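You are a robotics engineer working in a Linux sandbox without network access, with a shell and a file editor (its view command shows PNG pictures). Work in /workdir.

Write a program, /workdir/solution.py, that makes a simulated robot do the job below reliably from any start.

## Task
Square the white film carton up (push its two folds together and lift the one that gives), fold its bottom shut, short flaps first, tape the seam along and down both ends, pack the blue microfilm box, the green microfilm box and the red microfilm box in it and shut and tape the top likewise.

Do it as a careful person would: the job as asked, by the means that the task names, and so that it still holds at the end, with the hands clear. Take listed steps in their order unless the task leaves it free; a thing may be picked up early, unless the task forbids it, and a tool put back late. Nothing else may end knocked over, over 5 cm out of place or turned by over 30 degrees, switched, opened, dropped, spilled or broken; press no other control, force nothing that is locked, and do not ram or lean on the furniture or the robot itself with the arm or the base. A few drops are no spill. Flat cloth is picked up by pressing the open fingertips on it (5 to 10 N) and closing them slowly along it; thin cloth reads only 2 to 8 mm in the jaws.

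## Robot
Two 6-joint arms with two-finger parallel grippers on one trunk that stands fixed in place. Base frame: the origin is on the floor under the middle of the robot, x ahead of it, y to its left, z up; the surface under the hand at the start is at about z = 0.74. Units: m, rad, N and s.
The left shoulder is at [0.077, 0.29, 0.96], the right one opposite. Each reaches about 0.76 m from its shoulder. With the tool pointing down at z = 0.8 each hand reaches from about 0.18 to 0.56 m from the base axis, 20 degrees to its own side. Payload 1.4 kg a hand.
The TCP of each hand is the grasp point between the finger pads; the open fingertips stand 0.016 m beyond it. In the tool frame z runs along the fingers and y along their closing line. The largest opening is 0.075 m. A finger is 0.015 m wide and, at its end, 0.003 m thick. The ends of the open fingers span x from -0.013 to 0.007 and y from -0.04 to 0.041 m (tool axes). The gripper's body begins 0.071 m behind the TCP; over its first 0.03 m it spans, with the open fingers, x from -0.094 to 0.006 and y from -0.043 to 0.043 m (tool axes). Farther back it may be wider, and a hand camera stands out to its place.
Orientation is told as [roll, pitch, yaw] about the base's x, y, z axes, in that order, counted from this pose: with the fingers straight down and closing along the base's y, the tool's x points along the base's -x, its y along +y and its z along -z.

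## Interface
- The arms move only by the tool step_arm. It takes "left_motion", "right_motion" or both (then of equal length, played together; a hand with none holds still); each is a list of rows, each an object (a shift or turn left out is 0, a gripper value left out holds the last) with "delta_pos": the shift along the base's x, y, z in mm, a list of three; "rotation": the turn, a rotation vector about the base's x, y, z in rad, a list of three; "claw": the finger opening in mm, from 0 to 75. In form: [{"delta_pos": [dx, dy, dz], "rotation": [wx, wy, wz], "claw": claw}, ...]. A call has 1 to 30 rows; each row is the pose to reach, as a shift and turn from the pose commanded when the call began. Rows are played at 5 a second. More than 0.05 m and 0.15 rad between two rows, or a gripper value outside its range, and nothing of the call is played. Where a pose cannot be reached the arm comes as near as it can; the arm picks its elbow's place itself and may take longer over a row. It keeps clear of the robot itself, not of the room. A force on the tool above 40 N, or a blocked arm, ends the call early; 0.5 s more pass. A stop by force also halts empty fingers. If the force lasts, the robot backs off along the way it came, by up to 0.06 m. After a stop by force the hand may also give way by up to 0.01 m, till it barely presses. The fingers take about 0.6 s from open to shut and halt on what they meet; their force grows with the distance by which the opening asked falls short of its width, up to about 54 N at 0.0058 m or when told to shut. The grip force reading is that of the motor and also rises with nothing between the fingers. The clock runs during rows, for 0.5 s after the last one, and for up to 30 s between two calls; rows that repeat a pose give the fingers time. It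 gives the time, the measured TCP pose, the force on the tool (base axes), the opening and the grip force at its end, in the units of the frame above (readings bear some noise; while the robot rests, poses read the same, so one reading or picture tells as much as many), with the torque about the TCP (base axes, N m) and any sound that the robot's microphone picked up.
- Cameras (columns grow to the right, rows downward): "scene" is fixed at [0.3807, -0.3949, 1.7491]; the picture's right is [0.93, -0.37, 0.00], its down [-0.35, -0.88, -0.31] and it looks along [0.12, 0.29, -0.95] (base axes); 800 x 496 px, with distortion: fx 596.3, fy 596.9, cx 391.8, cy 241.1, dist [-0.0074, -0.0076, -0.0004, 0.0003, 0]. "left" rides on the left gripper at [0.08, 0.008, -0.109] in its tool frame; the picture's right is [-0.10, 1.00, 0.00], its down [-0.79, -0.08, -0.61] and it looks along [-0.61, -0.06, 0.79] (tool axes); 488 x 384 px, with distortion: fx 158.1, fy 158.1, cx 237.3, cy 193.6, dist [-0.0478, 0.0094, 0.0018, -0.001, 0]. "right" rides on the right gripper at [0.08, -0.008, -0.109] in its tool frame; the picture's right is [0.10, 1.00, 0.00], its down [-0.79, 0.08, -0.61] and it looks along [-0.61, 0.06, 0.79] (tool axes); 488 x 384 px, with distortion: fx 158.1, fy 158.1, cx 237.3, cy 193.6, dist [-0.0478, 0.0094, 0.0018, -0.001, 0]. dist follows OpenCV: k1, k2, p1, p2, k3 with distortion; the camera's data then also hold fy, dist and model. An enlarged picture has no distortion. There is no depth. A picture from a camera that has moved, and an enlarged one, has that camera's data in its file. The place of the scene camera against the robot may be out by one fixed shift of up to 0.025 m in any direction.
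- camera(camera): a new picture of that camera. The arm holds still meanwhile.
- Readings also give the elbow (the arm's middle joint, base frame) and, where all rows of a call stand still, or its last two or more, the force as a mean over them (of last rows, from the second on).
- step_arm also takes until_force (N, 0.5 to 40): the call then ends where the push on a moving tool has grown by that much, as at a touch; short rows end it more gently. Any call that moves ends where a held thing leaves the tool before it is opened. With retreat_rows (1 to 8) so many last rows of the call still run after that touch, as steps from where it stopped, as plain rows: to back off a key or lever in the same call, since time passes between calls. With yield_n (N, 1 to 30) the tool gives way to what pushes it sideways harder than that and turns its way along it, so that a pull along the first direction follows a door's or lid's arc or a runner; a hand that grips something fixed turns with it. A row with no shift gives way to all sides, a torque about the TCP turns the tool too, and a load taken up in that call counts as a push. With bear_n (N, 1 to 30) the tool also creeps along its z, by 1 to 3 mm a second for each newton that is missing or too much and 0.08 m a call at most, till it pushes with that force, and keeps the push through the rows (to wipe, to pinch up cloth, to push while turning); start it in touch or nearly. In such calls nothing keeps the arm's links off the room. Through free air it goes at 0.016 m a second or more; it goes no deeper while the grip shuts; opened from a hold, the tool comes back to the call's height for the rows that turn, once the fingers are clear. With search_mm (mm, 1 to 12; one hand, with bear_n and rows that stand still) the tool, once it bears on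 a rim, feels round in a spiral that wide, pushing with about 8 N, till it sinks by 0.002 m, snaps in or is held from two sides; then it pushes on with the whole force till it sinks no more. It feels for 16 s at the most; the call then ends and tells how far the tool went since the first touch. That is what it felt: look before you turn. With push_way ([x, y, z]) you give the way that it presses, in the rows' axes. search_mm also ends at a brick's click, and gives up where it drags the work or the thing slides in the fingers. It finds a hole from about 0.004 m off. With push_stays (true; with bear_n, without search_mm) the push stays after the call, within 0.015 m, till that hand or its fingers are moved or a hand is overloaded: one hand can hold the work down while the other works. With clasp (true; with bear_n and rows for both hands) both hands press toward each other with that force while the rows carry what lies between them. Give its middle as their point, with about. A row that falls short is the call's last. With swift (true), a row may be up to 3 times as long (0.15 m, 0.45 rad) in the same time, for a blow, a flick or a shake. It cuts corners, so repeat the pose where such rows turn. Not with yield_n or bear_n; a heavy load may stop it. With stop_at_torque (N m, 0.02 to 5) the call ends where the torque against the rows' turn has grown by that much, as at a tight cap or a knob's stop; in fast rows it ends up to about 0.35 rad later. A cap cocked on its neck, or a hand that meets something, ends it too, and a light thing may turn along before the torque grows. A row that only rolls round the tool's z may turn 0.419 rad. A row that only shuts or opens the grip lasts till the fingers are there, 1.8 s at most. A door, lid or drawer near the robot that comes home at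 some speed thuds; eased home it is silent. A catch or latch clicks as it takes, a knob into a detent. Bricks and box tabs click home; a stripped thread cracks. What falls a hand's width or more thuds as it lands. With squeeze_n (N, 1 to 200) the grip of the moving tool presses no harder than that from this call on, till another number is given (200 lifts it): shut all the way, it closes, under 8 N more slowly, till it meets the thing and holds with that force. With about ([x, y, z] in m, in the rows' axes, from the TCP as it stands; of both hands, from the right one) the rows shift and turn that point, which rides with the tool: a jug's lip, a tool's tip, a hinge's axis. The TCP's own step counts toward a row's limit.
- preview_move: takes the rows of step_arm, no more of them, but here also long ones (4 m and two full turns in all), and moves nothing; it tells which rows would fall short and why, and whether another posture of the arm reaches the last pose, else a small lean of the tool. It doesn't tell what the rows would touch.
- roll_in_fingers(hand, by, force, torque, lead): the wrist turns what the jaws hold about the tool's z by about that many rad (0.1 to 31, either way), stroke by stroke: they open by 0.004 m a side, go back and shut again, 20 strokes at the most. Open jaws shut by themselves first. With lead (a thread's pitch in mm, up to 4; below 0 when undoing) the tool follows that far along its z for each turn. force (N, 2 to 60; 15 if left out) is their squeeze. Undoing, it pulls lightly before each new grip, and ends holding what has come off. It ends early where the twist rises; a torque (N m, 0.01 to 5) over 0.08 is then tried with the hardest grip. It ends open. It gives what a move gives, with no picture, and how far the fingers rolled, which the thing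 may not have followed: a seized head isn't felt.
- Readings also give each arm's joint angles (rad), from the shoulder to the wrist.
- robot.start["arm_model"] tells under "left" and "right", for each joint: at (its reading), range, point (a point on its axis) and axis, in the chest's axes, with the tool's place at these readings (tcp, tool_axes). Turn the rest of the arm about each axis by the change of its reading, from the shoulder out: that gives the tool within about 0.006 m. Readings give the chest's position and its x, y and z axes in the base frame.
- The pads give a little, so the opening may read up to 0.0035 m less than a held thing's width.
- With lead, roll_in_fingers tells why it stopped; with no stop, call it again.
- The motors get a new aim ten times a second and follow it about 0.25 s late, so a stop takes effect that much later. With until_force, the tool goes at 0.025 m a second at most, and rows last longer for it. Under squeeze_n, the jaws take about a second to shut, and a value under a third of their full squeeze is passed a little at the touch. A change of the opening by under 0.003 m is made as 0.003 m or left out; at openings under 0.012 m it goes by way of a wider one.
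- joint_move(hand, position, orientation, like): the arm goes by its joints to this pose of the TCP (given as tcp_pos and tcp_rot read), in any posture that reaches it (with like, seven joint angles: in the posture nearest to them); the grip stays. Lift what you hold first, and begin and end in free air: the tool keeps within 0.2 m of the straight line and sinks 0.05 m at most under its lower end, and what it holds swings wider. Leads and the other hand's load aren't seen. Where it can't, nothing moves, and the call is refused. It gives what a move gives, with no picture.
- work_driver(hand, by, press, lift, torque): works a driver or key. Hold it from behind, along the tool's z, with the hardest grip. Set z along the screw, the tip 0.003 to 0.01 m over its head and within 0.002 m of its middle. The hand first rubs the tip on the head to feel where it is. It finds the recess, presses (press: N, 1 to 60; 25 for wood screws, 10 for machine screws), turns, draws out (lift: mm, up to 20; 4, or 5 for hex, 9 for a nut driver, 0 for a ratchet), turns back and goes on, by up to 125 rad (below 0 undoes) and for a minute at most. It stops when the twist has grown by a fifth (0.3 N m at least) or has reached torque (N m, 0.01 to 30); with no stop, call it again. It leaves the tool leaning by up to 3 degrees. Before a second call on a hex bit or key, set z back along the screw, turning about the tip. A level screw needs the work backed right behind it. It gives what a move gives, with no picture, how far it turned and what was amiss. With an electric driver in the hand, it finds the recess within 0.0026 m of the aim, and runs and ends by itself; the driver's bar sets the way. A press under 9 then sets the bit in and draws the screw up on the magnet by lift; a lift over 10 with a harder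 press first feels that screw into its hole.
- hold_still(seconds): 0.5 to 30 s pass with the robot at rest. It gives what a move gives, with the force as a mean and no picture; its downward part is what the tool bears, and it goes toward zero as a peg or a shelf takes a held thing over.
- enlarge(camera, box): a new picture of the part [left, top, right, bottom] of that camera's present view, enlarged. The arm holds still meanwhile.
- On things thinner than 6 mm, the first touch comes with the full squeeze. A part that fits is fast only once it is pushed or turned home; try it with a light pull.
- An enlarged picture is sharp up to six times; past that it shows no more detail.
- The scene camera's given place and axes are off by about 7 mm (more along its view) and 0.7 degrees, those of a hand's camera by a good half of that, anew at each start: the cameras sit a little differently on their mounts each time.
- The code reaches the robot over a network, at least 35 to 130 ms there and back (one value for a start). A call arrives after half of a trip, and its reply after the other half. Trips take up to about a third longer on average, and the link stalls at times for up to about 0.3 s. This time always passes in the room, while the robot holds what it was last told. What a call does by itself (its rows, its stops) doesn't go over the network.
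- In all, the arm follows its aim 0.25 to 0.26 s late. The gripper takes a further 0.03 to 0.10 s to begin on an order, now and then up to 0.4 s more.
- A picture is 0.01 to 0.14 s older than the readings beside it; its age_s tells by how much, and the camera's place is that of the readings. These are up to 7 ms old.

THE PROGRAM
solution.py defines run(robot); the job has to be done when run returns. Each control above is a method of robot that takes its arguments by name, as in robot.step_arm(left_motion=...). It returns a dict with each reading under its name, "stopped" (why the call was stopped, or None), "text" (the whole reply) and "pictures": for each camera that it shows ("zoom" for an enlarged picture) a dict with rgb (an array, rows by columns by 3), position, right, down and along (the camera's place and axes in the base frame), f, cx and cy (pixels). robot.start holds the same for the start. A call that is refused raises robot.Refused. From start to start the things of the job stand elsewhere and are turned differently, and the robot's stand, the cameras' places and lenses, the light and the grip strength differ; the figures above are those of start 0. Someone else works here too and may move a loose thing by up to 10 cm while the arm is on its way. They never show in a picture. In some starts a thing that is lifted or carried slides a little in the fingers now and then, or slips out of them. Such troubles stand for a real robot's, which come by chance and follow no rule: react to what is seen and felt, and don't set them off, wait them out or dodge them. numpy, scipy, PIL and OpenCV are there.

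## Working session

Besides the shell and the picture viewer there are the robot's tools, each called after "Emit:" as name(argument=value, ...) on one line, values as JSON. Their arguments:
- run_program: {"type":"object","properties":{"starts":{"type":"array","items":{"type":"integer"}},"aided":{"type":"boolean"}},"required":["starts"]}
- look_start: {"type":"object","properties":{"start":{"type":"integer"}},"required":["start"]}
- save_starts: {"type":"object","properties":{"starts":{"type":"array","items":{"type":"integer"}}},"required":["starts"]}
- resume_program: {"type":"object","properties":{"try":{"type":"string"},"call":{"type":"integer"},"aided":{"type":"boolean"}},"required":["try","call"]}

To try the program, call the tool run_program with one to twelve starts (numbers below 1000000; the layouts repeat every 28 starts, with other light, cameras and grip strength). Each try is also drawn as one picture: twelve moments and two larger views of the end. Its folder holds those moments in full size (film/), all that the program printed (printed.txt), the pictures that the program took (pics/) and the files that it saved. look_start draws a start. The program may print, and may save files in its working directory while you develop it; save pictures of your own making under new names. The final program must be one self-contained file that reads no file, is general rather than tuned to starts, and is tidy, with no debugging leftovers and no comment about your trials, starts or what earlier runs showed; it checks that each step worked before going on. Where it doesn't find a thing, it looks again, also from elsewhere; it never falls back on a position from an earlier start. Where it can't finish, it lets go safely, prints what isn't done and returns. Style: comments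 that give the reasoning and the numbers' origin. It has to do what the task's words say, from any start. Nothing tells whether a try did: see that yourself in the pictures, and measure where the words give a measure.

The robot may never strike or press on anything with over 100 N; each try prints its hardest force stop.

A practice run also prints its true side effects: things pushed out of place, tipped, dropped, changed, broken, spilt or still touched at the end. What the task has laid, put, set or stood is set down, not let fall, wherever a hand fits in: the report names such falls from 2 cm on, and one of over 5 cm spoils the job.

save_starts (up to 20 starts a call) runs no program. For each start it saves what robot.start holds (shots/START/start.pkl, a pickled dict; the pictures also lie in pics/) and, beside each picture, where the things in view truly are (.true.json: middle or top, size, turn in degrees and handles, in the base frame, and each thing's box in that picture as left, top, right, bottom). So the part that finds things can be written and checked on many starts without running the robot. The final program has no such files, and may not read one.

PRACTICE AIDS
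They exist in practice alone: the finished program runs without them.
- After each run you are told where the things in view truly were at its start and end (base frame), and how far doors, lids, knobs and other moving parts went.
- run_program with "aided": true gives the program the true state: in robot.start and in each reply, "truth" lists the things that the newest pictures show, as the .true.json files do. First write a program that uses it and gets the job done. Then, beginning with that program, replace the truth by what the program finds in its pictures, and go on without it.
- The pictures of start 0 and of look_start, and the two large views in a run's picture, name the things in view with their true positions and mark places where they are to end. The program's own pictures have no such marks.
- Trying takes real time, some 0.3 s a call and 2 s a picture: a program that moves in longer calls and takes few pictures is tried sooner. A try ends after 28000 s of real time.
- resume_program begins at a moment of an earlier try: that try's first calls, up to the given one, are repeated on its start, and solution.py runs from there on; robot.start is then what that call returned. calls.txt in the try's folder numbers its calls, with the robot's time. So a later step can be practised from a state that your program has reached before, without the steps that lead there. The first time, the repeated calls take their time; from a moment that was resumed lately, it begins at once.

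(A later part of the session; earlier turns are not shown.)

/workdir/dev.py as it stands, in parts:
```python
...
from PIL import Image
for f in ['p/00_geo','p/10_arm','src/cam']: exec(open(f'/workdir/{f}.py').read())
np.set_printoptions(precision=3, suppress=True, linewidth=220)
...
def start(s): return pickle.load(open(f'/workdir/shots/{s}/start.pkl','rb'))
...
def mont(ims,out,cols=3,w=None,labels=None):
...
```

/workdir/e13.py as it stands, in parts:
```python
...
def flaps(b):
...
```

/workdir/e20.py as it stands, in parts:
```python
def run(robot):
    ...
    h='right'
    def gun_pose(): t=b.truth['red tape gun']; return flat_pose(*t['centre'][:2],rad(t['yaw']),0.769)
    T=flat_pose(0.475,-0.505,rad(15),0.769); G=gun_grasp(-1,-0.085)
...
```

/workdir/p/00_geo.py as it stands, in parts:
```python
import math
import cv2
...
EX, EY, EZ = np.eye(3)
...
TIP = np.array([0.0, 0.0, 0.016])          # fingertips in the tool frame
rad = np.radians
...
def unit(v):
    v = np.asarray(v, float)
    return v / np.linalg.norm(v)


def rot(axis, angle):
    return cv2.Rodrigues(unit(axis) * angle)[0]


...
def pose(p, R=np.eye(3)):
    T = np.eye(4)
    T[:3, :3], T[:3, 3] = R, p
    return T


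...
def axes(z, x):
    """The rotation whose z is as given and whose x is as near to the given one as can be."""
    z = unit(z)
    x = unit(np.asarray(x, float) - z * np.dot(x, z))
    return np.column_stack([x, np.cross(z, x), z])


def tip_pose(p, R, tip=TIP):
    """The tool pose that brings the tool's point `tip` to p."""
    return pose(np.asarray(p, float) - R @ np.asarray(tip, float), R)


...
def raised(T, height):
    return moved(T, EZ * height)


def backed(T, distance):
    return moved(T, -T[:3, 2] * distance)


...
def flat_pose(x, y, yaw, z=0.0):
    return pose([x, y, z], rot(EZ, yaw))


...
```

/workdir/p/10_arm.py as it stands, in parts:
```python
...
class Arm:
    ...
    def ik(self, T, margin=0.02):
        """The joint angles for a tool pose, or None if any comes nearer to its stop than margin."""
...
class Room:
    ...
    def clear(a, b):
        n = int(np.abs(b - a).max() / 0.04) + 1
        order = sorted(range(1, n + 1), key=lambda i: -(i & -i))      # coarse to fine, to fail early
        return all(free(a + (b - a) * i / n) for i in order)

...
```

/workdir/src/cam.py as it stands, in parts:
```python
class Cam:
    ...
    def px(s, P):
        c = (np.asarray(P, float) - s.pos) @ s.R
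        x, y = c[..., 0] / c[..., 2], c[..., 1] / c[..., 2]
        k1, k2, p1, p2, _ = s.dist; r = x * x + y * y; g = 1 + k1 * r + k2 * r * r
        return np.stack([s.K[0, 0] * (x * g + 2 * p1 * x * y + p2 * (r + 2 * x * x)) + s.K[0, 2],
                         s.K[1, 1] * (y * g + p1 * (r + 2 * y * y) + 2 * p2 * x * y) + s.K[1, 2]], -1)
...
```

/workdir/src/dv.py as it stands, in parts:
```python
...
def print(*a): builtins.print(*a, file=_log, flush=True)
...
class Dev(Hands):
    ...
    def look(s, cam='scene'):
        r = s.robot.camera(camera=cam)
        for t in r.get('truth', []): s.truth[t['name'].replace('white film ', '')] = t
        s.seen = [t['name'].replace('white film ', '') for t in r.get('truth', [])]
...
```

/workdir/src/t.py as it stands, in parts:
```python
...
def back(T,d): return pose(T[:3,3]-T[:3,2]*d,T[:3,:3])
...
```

View /workdir/v/a.jpg

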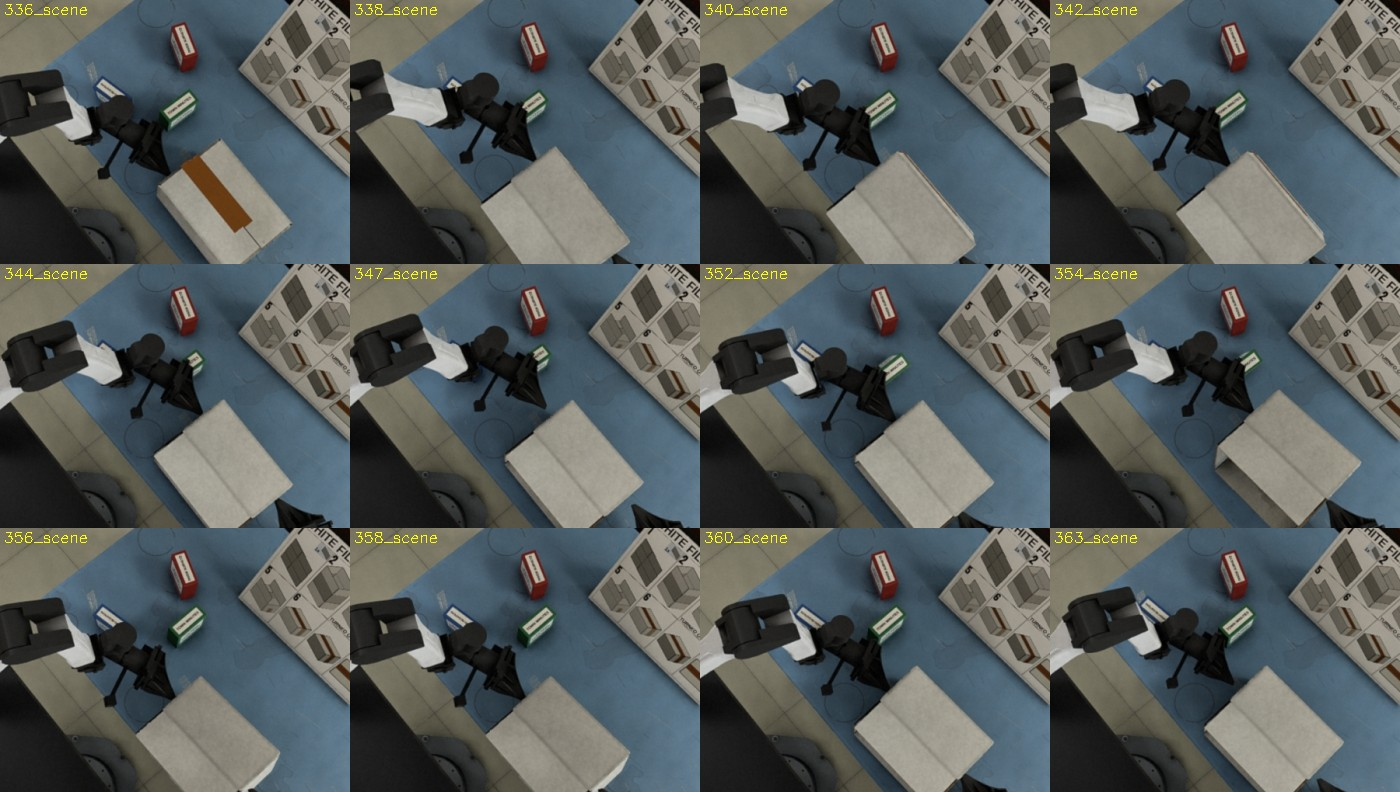

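```bash
cd /workdir
cat e11.py; echo ------; cat e14.py; echo ------; cat e18.py; echo -----; cat e19.py; grep -n "def Rax\|def " src/bot.py src/kin.py | head -30
```

```text
def up(T,z): return pose(T[:3,3]+EZ*z,T[:3,:3])
def clasp_pose(C, side, at, pitch0, gapw, beta=np.radians(58)):
    z = -side * EX * np.sin(beta) + pitch0 * np.cos(beta)
    return C @ tip_pose(side * EX * (0.1235 + gapw) + at, tool_R(z, pitch0), (-0.005, 0, 0.016))
def frame(b):
    b.look(); t=b.truth['carton']; y=np.radians(t['yaw']); c=np.array(t['centre']); c[2]=0.74
    u=np.array([np.cos(y),np.sin(y),0]); return c,u,np.cross(EZ,u),y
def opening(b):
    robot=b.robot
    b.swing(left=pose([0.25,0.35,1.02],DOWN),right=pose([0.25,-0.45,1.02],DOWN),claw={'left':0,'right':0})
    c,u,v,y=frame(b); Y=rot(EZ,y+np.pi/2)
    RL=Y@rot(EY,-0.5)@tool_R(-EZ,EY)
    RR=lambda t: Y@rot(EX,t)@rot(EY,-0.4)@DOWN
    TL=lambda a,z: tip_pose(c+u*0.0+v*a+EZ*z,RL); TR=lambda p,t: tip_pose(p,RR(t),(0,0.003,0.016))
    pr=c+u*0.293
    b.swing(left=TL(-0.11,0.15),right=TR(pr+EZ*0.14,0.25))
    b.go(left=TL(-0.11,0.025),right=TR(pr+u*0.01+EZ*0.03,0.25))
    b.go(left=TL(-0.11,0.0),right=TR(pr+u*0.01-EZ*0.008,0.25),step=0.004)
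    zl=app(b.at('left'),[0,0,0.016])[2]-0.74; zr=app(b.at('right'),[0,0.003,0.016])[2]-0.74; print('touch',zl-0.0112,zr)
    b.go(left=[TL(-0.11,zl+0.01),TL(-0.165,zl+0.01),TL(-0.165,zl-0.004)],step=0.01)
    b.go(left=TL(-0.134,zl-0.004),step=0.004)
    b.go(left=TL(-0.132,zl-0.02),right=TR(pr+u*0.01+EZ*(zr+0.002),0.25),step=0.004); b.rep(); b.state()
    c,u,v,y=frame(b); hinge=c+u*0.12+EZ*0.003
    def arc(d,r=None):
        a=np.radians(d); r=r or np.interp(d,[0,60],[0.155,0.155]); o=np.interp(d,[0,20],[-zr,0.004])
        return TR(hinge+r*(u*np.cos(a)+EZ*np.sin(a))+o*(u*np.sin(a)-EZ*np.cos(a)),np.interp(d,[0,50,90,170],[0.25,0.6,0.7,0.4]))
    b.go(right=arc(0),step=0.004)
    b.go(right=[arc(d) for d in np.arange(2,20,2)]); b.state()
    b.go(right=[arc(d) for d in np.arange(20,136,5)]); b.r=robot.hold_still(seconds=25); b.state('over')
    b.go(right=[arc(d) for d in np.arange(130,74,-5)]); b.go(right=arc(65,0.2)); b.state('off')
    T=b.cmd['left'].copy(); T[:3,3]+=EZ*0.04-v*0.02; b.go(left=T); b.go(left=pose(T[:3,3]-v*0.03+EZ*0.06,T[:3,:3])); b.state('free')
def stand(b):
    robot=b.robot
    c,u,v,y=frame(b)
    C=pose(c+EZ*0.0885,np.column_stack([u,v,EZ]))
    p0=np.radians(10); d=EY*np.cos(p0)-EZ*np.sin(p0); at=EZ*0.035
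    H=lambda C,g: dict(left=clasp_pose(C,-1,at,d,g),right=clasp_pose(C,1,at,d,g))
    b.swing(left=pose([0.28,0.1,1.0],tool_R([0.45,-0.45,-0.77],[-1,0.6,0])))
    b.swing(**{h:up(T,0.09) for h,T in H(C,0.05).items()},claw={'left':50,'right':50})
    b.go(**H(C,0.04)); b.go(**H(C,0.0),step=0.01)
    b.go(**H(C,-0.026),step=0.004); b.rep(); b.state()
    def Ct(f):
        a=f*np.pi/2; R=rot(EZ,-np.pi/2+(y+np.pi/2)*(1-f))@rot(EX,-a)
        p=c+(np.array([0.45,-0.08,0.74])-c)*f
        return pose(p+EZ*(0.143*np.sin(a)+0.0885*np.cos(a)+0.012*min(1,f*10)),R)
    for f0,f1 in ((0,0.2),(0.2,0.4),(0.4,0.7),(0.7,1)):
        L=[H(Ct(f),-0.026) for f in np.linspace(f0,f1,8)[1:]]
        b.go(left=[x['left'] for x in L],right=[x['right'] for x in L]); b.state()
    b.go(**H(up(Ct(1),-0.005),-0.026),step=0.005); b.rep()
    b.go(**H(up(Ct(1),-0.009),0.0),step=0.005);b.go(**H(up(Ct(1),-0.009),0.03),step=0.01); b.state()
def run(robot):
    b=Bot(robot); opening(b); stand(b)
------
def up(T,z): return pose(T[:3,3]+EZ*z,T[:3,:3])
def back(T,d): return pose(T[:3,3]-T[:3,2]*d,T[:3,:3])
def F(b,tag,cams=('scene','left','right')):
    seen=set()
    for c in cams: b.look(c); seen|=set(b.seen)
    o=tag
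    for n in sorted(seen):
        t=b.truth[n]
        if 'now' in t and abs(t['now'])>2.5 and n not in ('carton back wall','carton right wall'): o+=' %s=%.1f'%(n.split()[1][:2]+n.split()[2][0],t['now'])
    t=b.truth['carton']; print(o,t['centre'],t['yaw'],t['tilt'],b.r['time_s'],*[((b.at(h)-b.cmd[h])[:3,3]*1e3).round() for h in HANDS])
def run(robot):
    b=Bot(robot,START)
    b.go(claw={'right':25},hold=3); b.go(right=pose(b.cmd['right'][:3,3]+[-0.01,-0.03,0.045],rot(EY,-0.35)@rot(EX,0.2)@b.cmd['right'][:3,:3]))
    b.swing(right=pose([0.35,-0.33,1.08],tool_R([0.3,0.6,-0.7],[0,-1,0])),claw={'right':25})
    b.look(); T=b.truth
    l=np.array(T['carton left wall']['centre']); r=np.array(T['carton right wall']['centre']); m=(l+r)/2; U=unit(r-l)
    def arc(d,s):
        u=-s*U; H=m-u*0.12+EZ*0.0545
        a=np.radians(d); t=np.radians(np.interp(d,[0,60,90,140],[58,50,40,22]))
        return tip_pose(H+0.06*(u*np.sin(a)+EZ*np.cos(a))+0.005*(EZ*np.sin(a)-u*np.cos(a)),tool_R(u*np.sin(t)-EZ*np.cos(t),-u),(-0.004,0,0.016))
    b.swing(left=arc(-25,-1),right=arc(-25,1),claw={'left':0,'right':0}); cur=-25
    def sweep(d):
        nonlocal cur
        D=np.linspace(cur,d,int(abs(d-cur)/10)+2)[1:]
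        b.go(left=[arc(x,-1) for x in D],right=[arc(x,1) for x in D]); cur=d
    for d,t in ((20,0),(45,0),(90,0),(90,15),(110,1),(110,15),(130,1),(130,15)):
        sweep(d)
        if t: b.r=b.robot.hold_still(seconds=t)
        F(b,'bent %d %d'%(d,t)); sweep(max(-20,d-70)); F(b,'   off')
    b.r=b.robot.hold_still(seconds=30); F(b,'30 s later')
------
def run(robot):
    b=Dev(robot); b.F('start'); b.world(); W=work_frame(b)
    FG=lambda th,bk=0,side=1: W@flap_grip(side,th,bk,80)
    b.travel('left',FG(0,0.07),0.03,margin=0.02)
    b.travel('right',W@presser(0.075),0,margin=0.015)
    b.move('right',W@presser(-0.004),step=0.01,rest=2); W=work_frame(b)
    b.line(left=FG(0),step=0.01); b.jaws('left',0)
    b.line(left=[FG(t) for t in np.linspace(0,55,12)[1:]],turn=0.09)
    b.move('right',W@presser(0.075),step=0.02); b.world()
    b.travel('right',pose([0.3,-0.45,1.0],DOWN),0.06,margin=0.015)
    W=flat_pose(0.44,-0.16,0,W[2,3]); b.line(left=FG(55),step=0.01)
    b.line(left=[FG(t) for t in (60,65,70,75,80)],turn=0.09); b.F('F 80'); b.wait(8)
    b.line(left=[FG(t) for t in (75,70,65,60,55)],turn=0.09)
    b.jaws('left',0.02); b.line(left=FG(52,0.06),step=0.015); b.F('F free'); b.world(); W=work_frame(b)
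    b.travel('left',FG(0,0.06,-1),0.03,margin=0.015); b.line(left=FG(0,0,-1),step=0.01); b.jaws('left',0)
    b.line(left=[FG(t,0,-1) for t in np.linspace(0,80,17)[1:]],turn=0.09); b.F('N 80'); b.wait(8)
    b.line(left=[FG(t,0,-1) for t in (75,70,65,60,55)],turn=0.09)
    b.jaws('left',0.02); b.line(left=FG(52,0.06,-1),step=0.015); b.F('N free'); b.world(); W=work_frame(b)
    b.travel('left',W@holder(0.07),0.065,margin=0.015); b.F('above')
    b.move('left',W@holder(-0.012),step=0.008); b.F('shut')
-----
def run(robot):
    b=Dev(robot); b.F('start'); b.world(); W=work_frame(b); W[2,3]=0.942
    W0=flat_pose(0.349+0.0868,-0.157-0.0015,rad(1),0.942); b.aim['left']=W0@flap_grip(-1,80,0,80)
    RH=lambda h,x,p: W@holder(h,y=-0.04,lean=30,s=-1,sg=-1,x=x,pitch=p)
    b.travel('right',RH(0.08,0.025,15),0.07,margin=0.015)
    b.move('right',RH(0.045,0.015,6),step=0.008); b.F('hook')
    b.move('right',RH(0.02,0.0,2),0.05,step=0.008); b.F('down')
    b.move('right',RH(0.008,0.0,0),0.035,step=0.008,rest=2); b.F('down2'); zoom_at(b,'right',app(b.at('right'),TIP),90)
    b.jaws('left',0.025); b.F('opened'); zoom_at(b,'left',app(b.at('left'),TIP),90)
    for i in range(3): b.line(left=backed(b.aim['left'],0.02),step=0.01); b.F('out')
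    for h in (0,-0.01,-0.02): b.move('right',RH(h,0,0),step=0.005); b.F('shut %.3f'%h)
    zoom_at(b,'right',app(b.at('right'),TIP),90)
src/bot.py:2:def between(A, B, f):
src/bot.py:5:def gap(A, B):
src/bot.py:8:    def __init__(s, robot, start=None):
src/bot.py:13:    def bad(s, e):
src/bot.py:15:    def at(s, h): return read_pose(s.r, h)
src/bot.py:16:    def q(s, h): return np.array(s.r[h + '_joint angles'])[IDX]
src/bot.py:17:    def rep(s, tag='', hands=HANDS):
src/bot.py:23:    def look(s, cam='scene'):
src/bot.py:28:    def go(s, left=None, right=None, step=0.04, turn=0.12, claw={}, hold=0, **kw):
src/bot.py:56:    def swing(s, left=None, right=None, seed=None, **kw):
src/bot.py:68:    def settle(s, h, T, n=2):
src/bot.py:72:    def state(s, tag='', cam='scene'):
src/bot.py:80:def tip_pose(p, R, tip=(0, 0, 0.016)):
src/kin.py:6:def unit(v):
src/kin.py:8:def rot(axis, a):
src/kin.py:10:def rotvec(R):
src/kin.py:12:def pose(p, R=np.eye(3)):
src/kin.py:14:def inv(T):
src/kin.py:16:def app(T, p):
src/kin.py:18:def tool_R(z, x):
src/kin.py:21:def read_pose(r, h):
src/kin.py:25:    def __init__(s, start, h):
src/kin.py:34:    def chain(s, q):
src/kin.py:41:    def fk(s, q): return s.chain(q)[0]
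src/kin.py:42:    def ik(s, T, q0=None, n=40):
```

```bash
cd /workdir; cat > t6.py <<'E'
exec(open('dev.py').read())
for s in range(28):
    T={t['name'].replace('white film ',''):t for f in glob.glob(f'shots/{s}/pics/*.true.json') for t in (lambda j: j if isinstance(j,list) else j['things'])(json.load(open(f)))}
    f=lambda n: '(%.2f %.2f %4.0f)'%(*T[n]['centre'][:2],T[n]['yaw']) if n in T else ' '*16
    print(s,'C',f('carton'),'G',f('red tape gun'),'B',*[f(c+' microfilm box') for c in ('blue','green','red')],'L',f('leaflet'))
print(T['leaflet'])
E
python3 t6.py; ls shots/0 shots/0/pics
```

```text
0 C                  G                  B (0.57 0.08  -43) (0.51 0.22 -129) (0.40 0.15   63) L                 
1 C (0.52 -0.16  -87) G                  B (0.51 0.20   26) (0.62 0.08   37) (0.64 0.27   75) L                 
2 C (0.47 -0.17  -50) G                  B (0.39 0.17  -16) (0.42 0.07  129) (0.54 0.17  -76) L                 
3 C (0.37 -0.09  -58) G                  B (0.31 0.27  -16) (0.41 0.14  -93) (0.56 0.23    4) L                 
4 C (0.31 -0.17  -82) G                  B (0.31 0.07   -4) (0.44 0.08 -123) (0.44 0.24 -124) L                 
5 C                  G                  B (0.30 0.11   36) (0.40 0.16  -84) (0.57 0.19    3) L                 
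6 C (0.49 -0.12  -90) G                  B (0.37 0.16   64) (0.55 0.17   91) (0.67 0.07   20) L                 
7 C (0.37 -0.15  -72) G                  B (0.43 0.12   46) (0.32 0.25  165) (0.44 0.23    8) L                 
8 C (0.41 -0.14  -84) G                  B (0.28 0.14  122) (0.42 0.06  -99) (0.53 0.11  148) L                 
9 C (0.51 -0.11  -86) G                  B (0.48 0.19   98) (0.59 0.16   83) (0.46 0.09   -6) L                 
10 C (0.47 -0.17  -88) G                  B (0.38 0.21 -123) (0.45 0.04    7) (0.60 0.20   44) L                 
11 C                  G                  B (0.46 0.03   70) (0.34 0.16   85) (0.55 0.15  163) L                 
12 C                  G                  B (0.31 0.13   71) (0.50 0.07   73) (0.30 0.02  179) L                 
13 C (0.47 -0.18  -75) G                  B (0.42 0.04 -108) (0.57 0.09  -91) (0.67 0.04  -72) L                 
14 C (0.54 -0.09 -106) G                  B (0.43 0.23  -90) (0.67 0.22  -40) (0.55 0.20  105) L                 
15 C                  G                  B (0.45 0.21  163) (0.49 0.06   91) (0.36 0.07 -162) L                 
16 C                  G                  B (0.48 0.28   83) (0.29 0.12   18) (0.37 0.25  146) L                 
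17 C                  G                  B (0.40 0.30  108) (0.37 0.15   35) (0.54 0.30  -79) L                 
18 C (0.49 -0.17  -90) G                  B (0.60 0.17  159) (0.37 0.09   62) (0.61 0.02   95) L                 
19 C (0.44 -0.18  -84) G                  B (0.41 0.16  -13) (0.46 0.03  -47) (0.57 0.23  107) L                 
20 C                  G                  B (0.41 0.16    9) (0.35 0.23    5) (0.56 0.25    4) L                 
21 C (0.35 -0.11  -98) G                  B (0.39 0.11 -151) (0.38 0.23   35) (0.53 0.06  -89) L                 
22 C (0.48 -0.10  -93) G                  B (0.55 0.13 -164) (0.41 0.16   96) (0.55 0.27 -142) L                 
23 C (0.44 -0.07  -77) G                  B (0.53 0.35   80) (0.47 0.18 -178) (0.66 0.26 -124) L                 
24 C (0.41 -0.16  -94) G                  B (0.30 0.18   11) (0.46 0.15 -100) (0.47 0.05    5) L                 
25 C (0.48 -0.15  -76) G                  B (0.49 0.07 -171) (0.48 0.19  109) (0.69 0.04 -100) L                 
26 C                  G                  B (0.31 0.17 -170) (0.46 0.26  -40) (0.50 0.15  162) L                 
27 C (0.47 -0.13  -98) G                  B (0.44 0.24  102) (0.55 0.08   19) (0.67 0.23   69) L                 
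shots/0:
pics
start.pkl

shots/0/pics:
000_left.json
000_left.png
000_left.true.json
000_right.json
000_right.png
000_right.true.json
000_scene.json
000_scene.png
000_scene.true.jsonTraceback (most recent call last):
  File "/workdir/t6.py", line 6, in <module>
    print(T['leaflet'])
          ~^^^^^^^^^^^
KeyError: 'leaflet'
```

```bash
cd /workdir; cat > t6.py <<'E'
exec(open('dev.py').read())
ims=[]
for s in range(28):
    c=Cam(start(s)['pictures']['scene'])
    X,Y=np.meshgrid(np.arange(1.0,0.1,-0.004),np.arange(0.7,-0.9,-0.004),indexing='ij')
    uv=c.px(np.stack([X,Y,np.full_like(X,0.74)],-1)).astype(np.float32)
    im=cv2.remap(c.rgb,uv[...,0],uv[...,1],cv2.INTER_LINEAR)
    for x in (0.3,0.5,0.7): im[int((1.0-x)/0.004),::4]=(255,255,0)
    for y in (0.3,0,-0.3,-0.6): im[::4,int((0.7-y)/0.004)]=(255,255,0)
    ims.append(im)
mont(ims,'a.jpg',4,400,list(range(28)))
E
python3 t6.py
```

```text
(no output)
```

View /workdir/v/a.jpg

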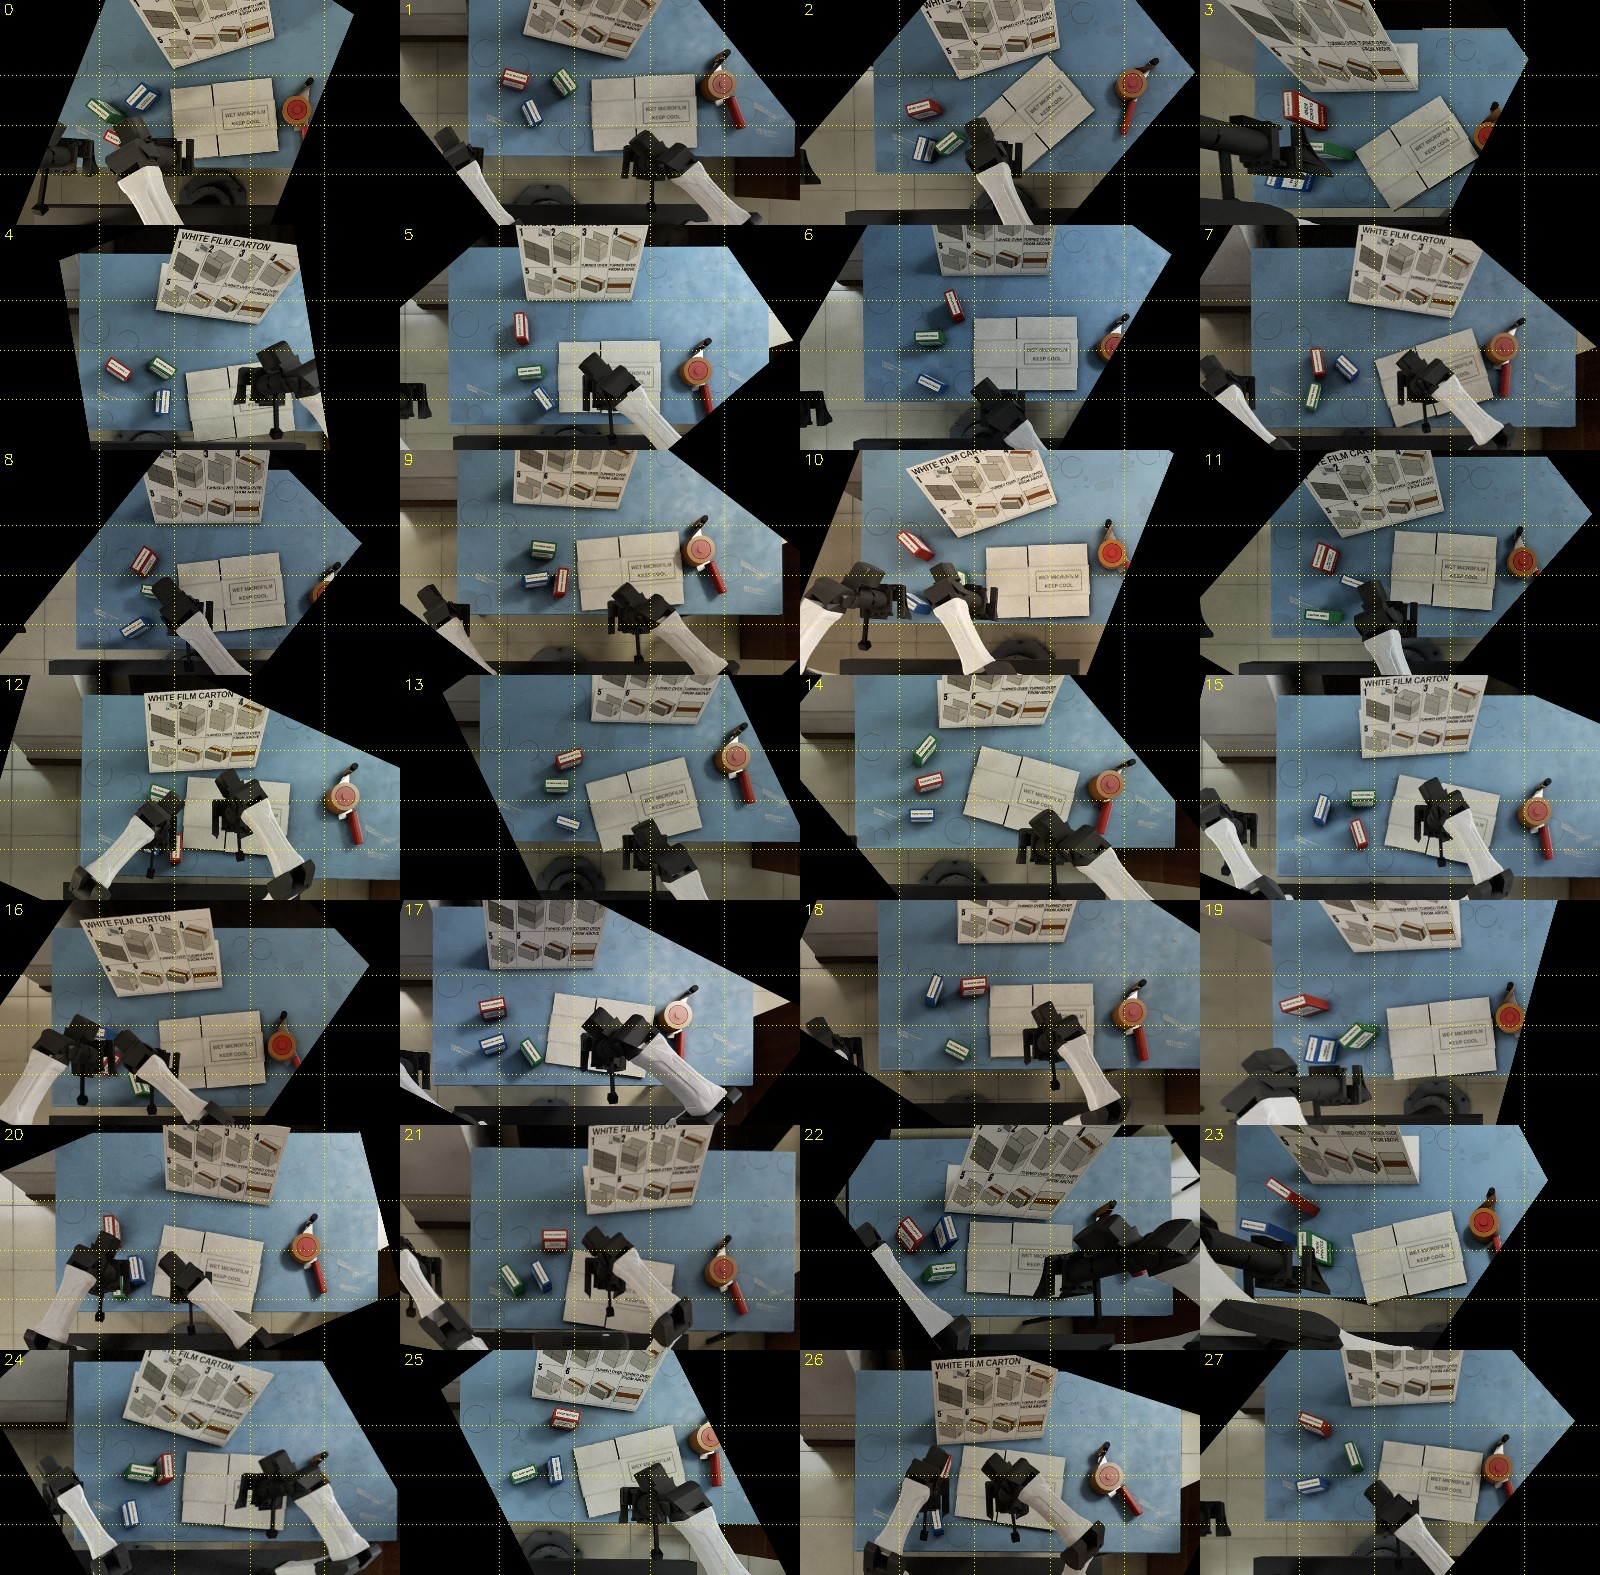

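```bash
cd /workdir
cat > p/30_things.py <<'E'


# ---------------------------------------------------------------- the things of the job
# Sizes are those of the job's own things, measured once from enlarged pictures.

TABLE = 0.74
LONG, WIDE, CARD = 0.12, 0.085, 0.0035     # half length and width between the inner faces; thickness
WALL, END_WALL, FLAP = 0.058, 0.0545, 0.085    # half heights of the long and short walls; flap length
OPEN, SHUT = (0, 0, 0, 0), (90, 90, 90, 90)    # flap angles: near, left, far, right
BOX = np.array([0.049, 0.02, 0.049])       # half sizes of a microfilm box
COLOURS = ("blue", "green", "red")


@dataclass
class Carton:
    """The carton at a place on the table: x away from the robot, y along its length to the left.
    Lying, the place is under its lower long wall and the upper flaps face the robot."""
    place: np.ndarray
    standing: bool = False
    square: float = 90.0                   # angle between a long and a short wall; 2 degrees when flat
    upper: tuple = OPEN
    lower: tuple = OPEN

    def middle(self):
        """The frame in the middle of the tube, z toward the upper flaps."""
        if self.standing:
            return self.place @ pose(EZ * (WALL + (FLAP if self.lower == OPEN else CARD)))
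        a = rad(self.square)
        return self.place @ pose([0, -WIDE * math.cos(a), WIDE * math.sin(a) + CARD], rot(EY, -np.pi / 2))

    def top(self):
        """The frame in the middle of the opening, at the height of the long flaps' creases."""
        return self.middle() @ pose(EZ * WALL)

    def plates(self):
        """Walls and flaps as boxes: a pose and half sizes each."""
        a, middle, plates = rad(self.square), self.middle(), {}
        across = WIDE * np.array([math.sin(a), -math.cos(a), 0])
        corners = [-across - LONG * EY, -across + LONG * EY, across + LONG * EY, across - LONG * EY]
        for i in range(4):
            p, q = corners[i], corners[(i + 1) % 4]
            along, half, height = unit(q - p), np.linalg.norm(q - p) / 2, (WALL, END_WALL)[i % 2]
            out = np.cross(EZ, along)
            plates["wall %d" % i] = (middle @ pose((p + q + out * CARD) / 2, axes(out, along)),
                                     [half, height, CARD / 2])
            for end, angles in ((1, self.upper), (-1, self.lower)):
                c, s = math.cos(rad(angles[i])), math.sin(rad(angles[i]))
                way, face = end * EZ * c - out * s, out * c + end * EZ * s
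                centre = (p + q + way * FLAP + face * CARD) / 2 + end * EZ * height
                plates["flap %d %d" % (i, end)] = (middle @ pose(centre, axes(face, along)),
                                                   [half, FLAP / 2, CARD / 2])
        return plates


# The tape gun's frame, as it lies: x from the handle to the roller, z up. The tape leaves toward +y.
ROLLER, ROLLER_R = np.array([0.141, -0.05, 0.0]), 0.0125
ROLL, ROLL_R = np.array([0.034, 0.0075, 0.0]), 0.055
HANDLE_Y, GUN_HALF = -0.017, np.array([0.154, 0.063, 0.029])
GUN_WEIGHT, GUN_MIDDLE = 4.3, np.array([0.02, 0.0, 0.0])
GUN_BALLS = np.array([(x, HANDLE_Y, 0, 0.016) for x in np.linspace(-0.14, -0.03, 6)]
                     + [(*(ROLL + 0.03 * rot(EZ, a)[:, 0]), 0.029) for a in np.arange(8) * np.pi / 4]
                     + [(x, y, z, 0.0125) for x, y in ((0.141, -0.05), (0.137, -0.03), (0.11, -0.028))
                        for z in (-0.016, 0.016)])
BOX_BALLS = np.array([(x, 0, z, 0.02) for x in np.linspace(-0.032, 0.032, 3) for z in np.linspace(-0.029, 0.029, 3)])


def leaning(side, lean, pitch=0.0, turn=0.0):
    """Fingers down and closing along x, the wrist leaning toward the side's end (+1 left) and back toward
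    the robot by pitch, all turned about the vertical. The camera is on the left. Angles in degrees."""
    down = [0, -side * math.sin(rad(lean)), -math.cos(rad(lean))]
    return rot(EZ, rad(turn)) @ rot(EY, -rad(pitch)) @ axes(down, EY)


def on_flap(out, crease, angle, r):
    """A point on a flap's outer face, r from its crease, with the flap's direction and outward normal."""
    c, s = math.cos(rad(angle)), math.sin(rad(angle))
    way, face = EZ * c - out * s, out * c + EZ * s
    return crease + way * r + face * CARD, way, face


def creaser(side, angle, pitch=10):
    """Shut fingertips on the middle of a short flap. They lean less as it goes down, to stay clear of it."""
    out = side * EY
    point, _, face = on_flap(out, out * LONG - EZ * CARD, angle, 0.06)
    R = leaning(side, np.interp(angle, [0, 60, 90, 140], [58, 50, 40, 22]), pitch)
    return tip_pose(point + 0.0015 * face, axes(R[:, 2], out), (-0.004, 0, 0.016))


def presser(height):
    """The right gripper with its slanted side level, which is long enough to lie on both short flaps."""
    z = rot(EZ, rad(8)) @ rot(EX, -rad(49.5)) @ EY
    return tip_pose([-0.052, 0.066, height], axes(z, EZ), (-0.006, 0, 0.016))


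def far_grip(angle, tilt=80):
    """The left jaws round the left edge of the far flap. They point nearly along its crease, so that
    folding it is mostly a roll of the wrist."""
    point, way, face = on_flap(EX, EX * WIDE, angle, 0.05)
    z = -way * math.cos(rad(tilt)) - EY * math.sin(rad(tilt))
    return pose(point - face * CARD / 2 + EY * 0.1, axes(z, -way))


def anchor(angle, lift=0.0):
    """The right fingertips on the far flap."""
    point, _, face = on_flap(EX, EX * WIDE, angle, 0.045)
    return tip_pose(point + face * lift - EY * 0.06, leaning(-1, 22, 8))


def holder(angle, lift=0.0, turn=25):
    """The open left hand with its near fingertip on the near flap. When that is shut, the other
    fingertip is on the far flap."""
    point, _, face = on_flap(-EX, -EX * WIDE, angle, WIDE - 0.019)
    R = leaning(1, np.interp(angle, [0, 90], [35, 28]), np.interp(angle, [0, 90], [15, 0]), turn)
    return tip_pose(point + face * lift + EY * 0.075, R, TIP - np.sign(R[0, 1]) * EY * 0.021)


def steadier(lift=0.0):
    """The shut left fingertips on the lid, turned so that the left arm passes above the right one."""
    return tip_pose([-0.045, 0.065, CARD + lift], leaning(1, 28, 15) @ rot(EZ, -rad(45)))


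def clasp(side, pitch, slant=66):
    """A shut hand's tips at the origin, on an end wall. They only bite within 30 degrees of its normal."""
    z = rot(EY, rad(pitch)) @ [math.cos(rad(slant)), -side * math.sin(rad(slant)), 0]
    return tip_pose(np.zeros(3), axes(z, -side * EY), (0.005, 0, 0.016))


def gun_grip(flip, x):
    """The tool in the gun's frame, from above on the handle; flip 1 has the camera toward the roller."""
    return pose([x, HANDLE_Y, -0.008], axes(-EZ, flip * EX))


def gun_at(y, z, lean):
    """The gun's pose with its roller over the seam, the handle leaning to the left by lean degrees."""
    return tip_pose([0, y, z], axes(-EX, -rot(EX, -rad(lean)) @ EZ), ROLLER)
E
sed -i 's/^import math$/import math\nfrom dataclasses import dataclass, replace/' p/00_geo.py
sed -i "s#for f in \['p/00_geo','p/10_arm','src/cam'\]#for f in ['p/00_geo','p/10_arm','p/30_things','src/cam']#" dev.py
cat > t7.py <<'E'
exec(open('dev.py').read())
G=gun_grip(1,-0.05)
fam={'crL':('left',[creaser(1,d) for d in (-25,0,50,105)]),'crR':('right',[creaser(-1,d) for d in (-25,0,50,105)]),
'pr':('right',[presser(h) for h in (0.08,-0.005)]),'F':('left',[backed(far_grip(0),0.06),far_grip(0),far_grip(35),far_grip(70),backed(far_grip(70),0.06)]),
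'an':('right',[anchor(68,0.03),anchor(68),anchor(90,-0.01)]),'ho':('left',[raised(holder(-10),0.04),holder(0),holder(45),holder(90),holder(90,-0.012),holder(90,0.03)]),
'tp':('right',[gun_at(*a)@G for a in ((-0.17,-0.06,-25),(-0.13,-0.06,-25),(-0.13,0.02,-10),(0,0.016,15),(0.11,0.016,80),(0.13,-0.06,95),(0.21,-0.06,70))]),
'st':('left',[steadier(0.03),steadier(-0.01)])}
def margin(h,T):
    q=A[h].ik(T,-1)
    return -99 if q is None else np.degrees(min((q-A[h].lo).min(),(A[h].hi-q).min(),q[2]-rad(20)))
print(' '*22,*['%4s'%k for k in fam])
for lower in (OPEN,SHUT):
  for cx in (0.42,0.45,0.485):
    for cy,yaw in ((-0.11,0),(-0.15,0),(-0.19,0),(-0.11,10),(-0.15,10)):
        W=Carton(flat_pose(cx,cy,rad(yaw),TABLE),True,lower=lower).top()
        print('%.3f %.3f %5.2f %3d '%(W[2,3],cx,cy,yaw),*['%4.0f'%min(margin(h,W@T) for T in L) for h,L in fam.values()])
E
python3 t7.py
```

```text
                        crL  crR   pr    F   an   ho   tp   st
0.941 0.420 -0.11   0    38   -1   14   14   18   28  -99   38
0.941 0.420 -0.15   0    42  -12   17   17   15   24   10   35
0.941 0.420 -0.19   0    42  -20   11   21   12  -99   19   30
0.941 0.420 -0.11  10    48  -17   11   19    9   32   21   41
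0.941 0.420 -0.15  10    52  -26    6   19    7   28   22   37
0.941 0.450 -0.11   0    37   -0   16   13   14   23  -99   35
0.941 0.450 -0.15   0    41  -11   14   17   11    8  -99   31
0.941 0.450 -0.19   0    29  -21    9   20    8  -99   22   17
0.941 0.450 -0.11  10    47  -22    7   21    3   29   18   38
0.941 0.450 -0.15  10    49  -34    3   22   -0   23   23   34
0.941 0.485 -0.11   0    37   -3   14   12    6  -99  -99   30
0.941 0.485 -0.15   0    28  -15   10   16    3  -99  -99   19
0.941 0.485 -0.19   0   -99  -27    5   19   -1  -99   23  -99
0.941 0.485 -0.11  10    45  -99    1   21  -99   21  -99   34
0.941 0.485 -0.15  10    38  -99   -3   25  -99  -99   23   26
0.860 0.420 -0.11   0    38   -1   14    8   25   47  -99   56
0.860 0.420 -0.15   0    42  -12   23    8   31   44    8   54
0.860 0.420 -0.19   0    46  -20   29   10   30   37   12   50
0.860 0.420 -0.11  10    46  -15   29   -5   28   51   13   58
0.860 0.420 -0.15  10    49  -23   24   -2   25   47   14   55
0.860 0.450 -0.11   0    37    1   16   13   25   43  -99   53
0.860 0.450 -0.15   0    41   -9   24   14   29   39  -99   50
0.860 0.450 -0.19   0    44  -17   27   15   26   23   14   43
0.860 0.450 -0.11  10    47  -13   25    1   23   47   15   56
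0.860 0.450 -0.15  10    51  -21   20    3   20   43   17   53
0.860 0.485 -0.11   0    37    3   18   12   25   36  -99   49
0.860 0.485 -0.15   0    40   -6   25   16   24   22  -99   44
0.860 0.485 -0.19   0    30  -14   23   19   20  -99   16   29
0.860 0.485 -0.11  10    45  -12   19    7   14   42  -99   52
0.860 0.485 -0.15  10    49  -23   15    9   12   33   20   48
```

```bash
cd /workdir; cat > t7.py <<'E'
exec(open('dev.py').read())
G=gun_grip(1,-0.05)
def margin(h,T):
    q=A[h].ik(T,-1)
    return -99 if q is None else np.degrees(min((q-A[h].lo).min(),(A[h].hi-q).min(),q[2]-rad(20)))
def anchor(angle,lift,lean,pitch,turn,y):
    point, _, face = on_flap(EX, EX * WIDE, angle, 0.045)
    return tip_pose(point + face * lift + EY * y, leaning(-1, lean,pitch,turn))
def holder(angle, lift, lean,turn,y):
    point, _, face = on_flap(-EX, -EX * WIDE, angle, WIDE - 0.019)
    R = leaning(1, lean, np.interp(angle, [0, 90], [15, 0]), turn)
    return tip_pose(point + face * lift + EY * y, R, TIP - np.sign(R[0, 1]) * EY * 0.021)
def creaser(side, angle, lean,pitch):
    out = side * EY
    point, _, face = on_flap(out, out * LONG - EZ * CARD, angle, 0.06)
    return tip_pose(point + 0.0015 * face, leaning(side, lean, pitch), (-0.004, 0, 0.016))
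def presser(height,g,x=-0.052):
    z = rot(EZ, rad(g)) @ rot(EX, -rad(49.5)) @ EY
    return tip_pose([x, 0.066, height], axes(z, EZ), (-0.006, 0, 0.016))
fams={
'an':('right',lambda *p:[anchor(68,0.03,*p),anchor(68,0,*p),anchor(90,-0.01,*p)],list(itertools.product((10,20,30),(8,15,22),(0,-25),(-0.06,)))),
'ho':('left',lambda *p:[raised(holder(-10,0,*p),0.03),holder(45,0,*p),holder(90,0,*p),holder(90,0.03,*p)],list(itertools.product((28,34,40),(15,25,35),(0.075,0.09)))),
'cr':('right',lambda l,p:[creaser(-1,d,l,p) for d in (-25,0,50,105)],list(itertools.product((20,30,40),(10,20,30)))),
'pr':('right',lambda g:[presser(h,g) for h in (0.08,0)],[(8,),(0,),(-8,),(-14,)]),
'F':('left',lambda t:[backed(far_grip(0,t),0.06),far_grip(0,t),far_grip(35,t),far_grip(70,t),backed(far_grip(70,t),0.06)],[(80,),(70,),(60,)]),
'tp':('right',lambda :[gun_at(*a)@G for a in ((-0.17,-0.06,-25),(-0.13,-0.06,-25),(-0.13,0.02,-10),(0,0.016,15),(0.11,0.016,80),(0.13,-0.06,95),(0.19,-0.06,75))],[()]),
}
for cy,yaw in ((-0.14,8),(-0.16,8),(-0.16,4),(-0.18,4)):
    print(cy,yaw)
    Ws=[Carton(flat_pose(cx,cy,rad(yaw),TABLE),True,lower=lower).top() for lower in (OPEN,SHUT) for cx in (0.42,0.45,0.48)]
    for k,(h,f,P) in fams.items():
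        M=[[round(min(margin(h,W@T) for T in f(*p))) for W in Ws] for p in P]
        o=sorted(range(len(P)),key=lambda i:-min(M[i]))
        print('  ',k,*['%s %s'%(P[i],M[i]) for i in o[:3]])
E
python3 t7.py
```

```text
-0.14 8
   an (10, 22, 0, -0.06) [32, 30, 26, 32, 32, 32] (20, 22, 0, -0.06) [32, 29, 25, 36, 36, 36] (30, 22, 0, -0.06) [31, 28, 23, 41, 41, 41]
   ho (40, 25, 0.09) [44, 44, 43, 62, 62, 62] (40, 15, 0.09) [46, 45, 42, 64, 64, 60] (40, 25, 0.075) [43, 43, 42, 61, 61, 61]
   cr (20, 30) [36, 36, 35, 37, 37, 37] (30, 30) [30, 30, 28, 43, 43, 42] (20, 20) [23, 21, 19, 37, 37, 37]
   pr (0,) [18, 15, 12, 22, 23, 24] (-8,) [11, 12, 13, 11, 12, 13] (-14,) [2, 4, 5, 2, 4, 5]
   F (60,) [28, 33, 27, 8, 12, 16] (70,) [27, 29, 29, 3, 8, 13] (80,) [20, 23, 22, -1, 5, 10]
   tp () [21, 23, 23, 13, 15, 18]
-0.16 8
   an (10, 22, 0, -0.06) [32, 29, 26, 35, 35, 35] (20, 22, 0, -0.06) [31, 28, 24, 40, 39, 39] (30, 22, 0, -0.06) [28, 25, 21, 45, 42, 38]
   ho (40, 25, 0.09) [43, 42, 42, 61, 61, 60] (40, 25, 0.075) [41, 41, 40, 60, 60, 57] (40, 15, 0.09) [45, 44, 39, 63, 63, 57]
   cr (20, 30) [34, 34, 32, 41, 41, 40] (30, 30) [27, 26, 25, 44, 43, 42] (20, 20) [21, 19, 16, 39, 37, 34]
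   pr (-8,) [15, 17, 17, 15, 17, 17] (0,) [15, 13, 9, 26, 27, 27] (-14,) [7, 8, 9, 7, 8, 9]
   F (60,) [31, 35, 23, 10, 14, 18] (70,) [27, 29, 31, 5, 9, 14] (80,) [21, 24, 24, 1, 6, 11]
   tp () [22, 23, 23, 14, 16, 19]
-0.16 4
   an (10, 22, 0, -0.06) [31, 31, 28, 31, 31, 31] (20, 22, 0, -0.06) [33, 31, 28, 36, 35, 35] (30, 22, 0, -0.06) [32, 30, 26, 41, 40, 39]
   ho (40, 25, 0.09) [44, 44, 41, 63, 62, 58] (40, 35, 0.09) [41, 41, 40, 60, 60, 59] (40, 35, 0.075) [40, 40, 39, 58, 59, 58]
   cr (20, 30) [37, 36, 36, 37, 36, 36] (30, 30) [31, 31, 30, 42, 42, 41] (20, 20) [24, 23, 21, 37, 36, 36]
   pr (0,) [20, 17, 14, 20, 21, 22] (-8,) [9, 10, 11, 9, 10, 11] (8,) [11, 8, 4, 29, 26, 22]
   F (70,) [29, 28, 27, 8, 12, 17] (80,) [22, 21, 20, 4, 10, 15] (60,) [33, 28, -99, 12, 16, 20]
   tp () [20, 23, 23, 13, 14, 17]
-0.18 4
   an (10, 22, 0, -0.06) [32, 30, 27, 34, 34, 34] (20, 22, 0, -0.06) [32, 29, 26, 39, 38, 38] (30, 22, 0, -0.06) [30, 27, 23, 44, 43, 41]
   ho (40, 35, 0.09) [39, 39, 38, 58, 58, 57] (40, 25, 0.09) [43, 42, 35, 61, 61, 54] (40, 35, 0.075) [38, 37, 35, 57, 57, 53]
   cr (20, 30) [35, 35, 34, 40, 40, 39] (30, 30) [28, 28, 27, 45, 45, 44] (20, 20) [22, 21, 18, 39, 38, 36]
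   pr (-8,) [14, 15, 15, 14, 15, 15] (0,) [17, 15, 12, 25, 26, 26] (-14,) [5, 6, 7, 5, 6, 7]
   F (70,) [29, 30, 27, 9, 14, 18] (80,) [24, 23, 22, 6, 11, 16] (60,) [35, 23, -99, 14, 17, 21]
   tp () [21, 23, 23, 13, 15, 17]
```

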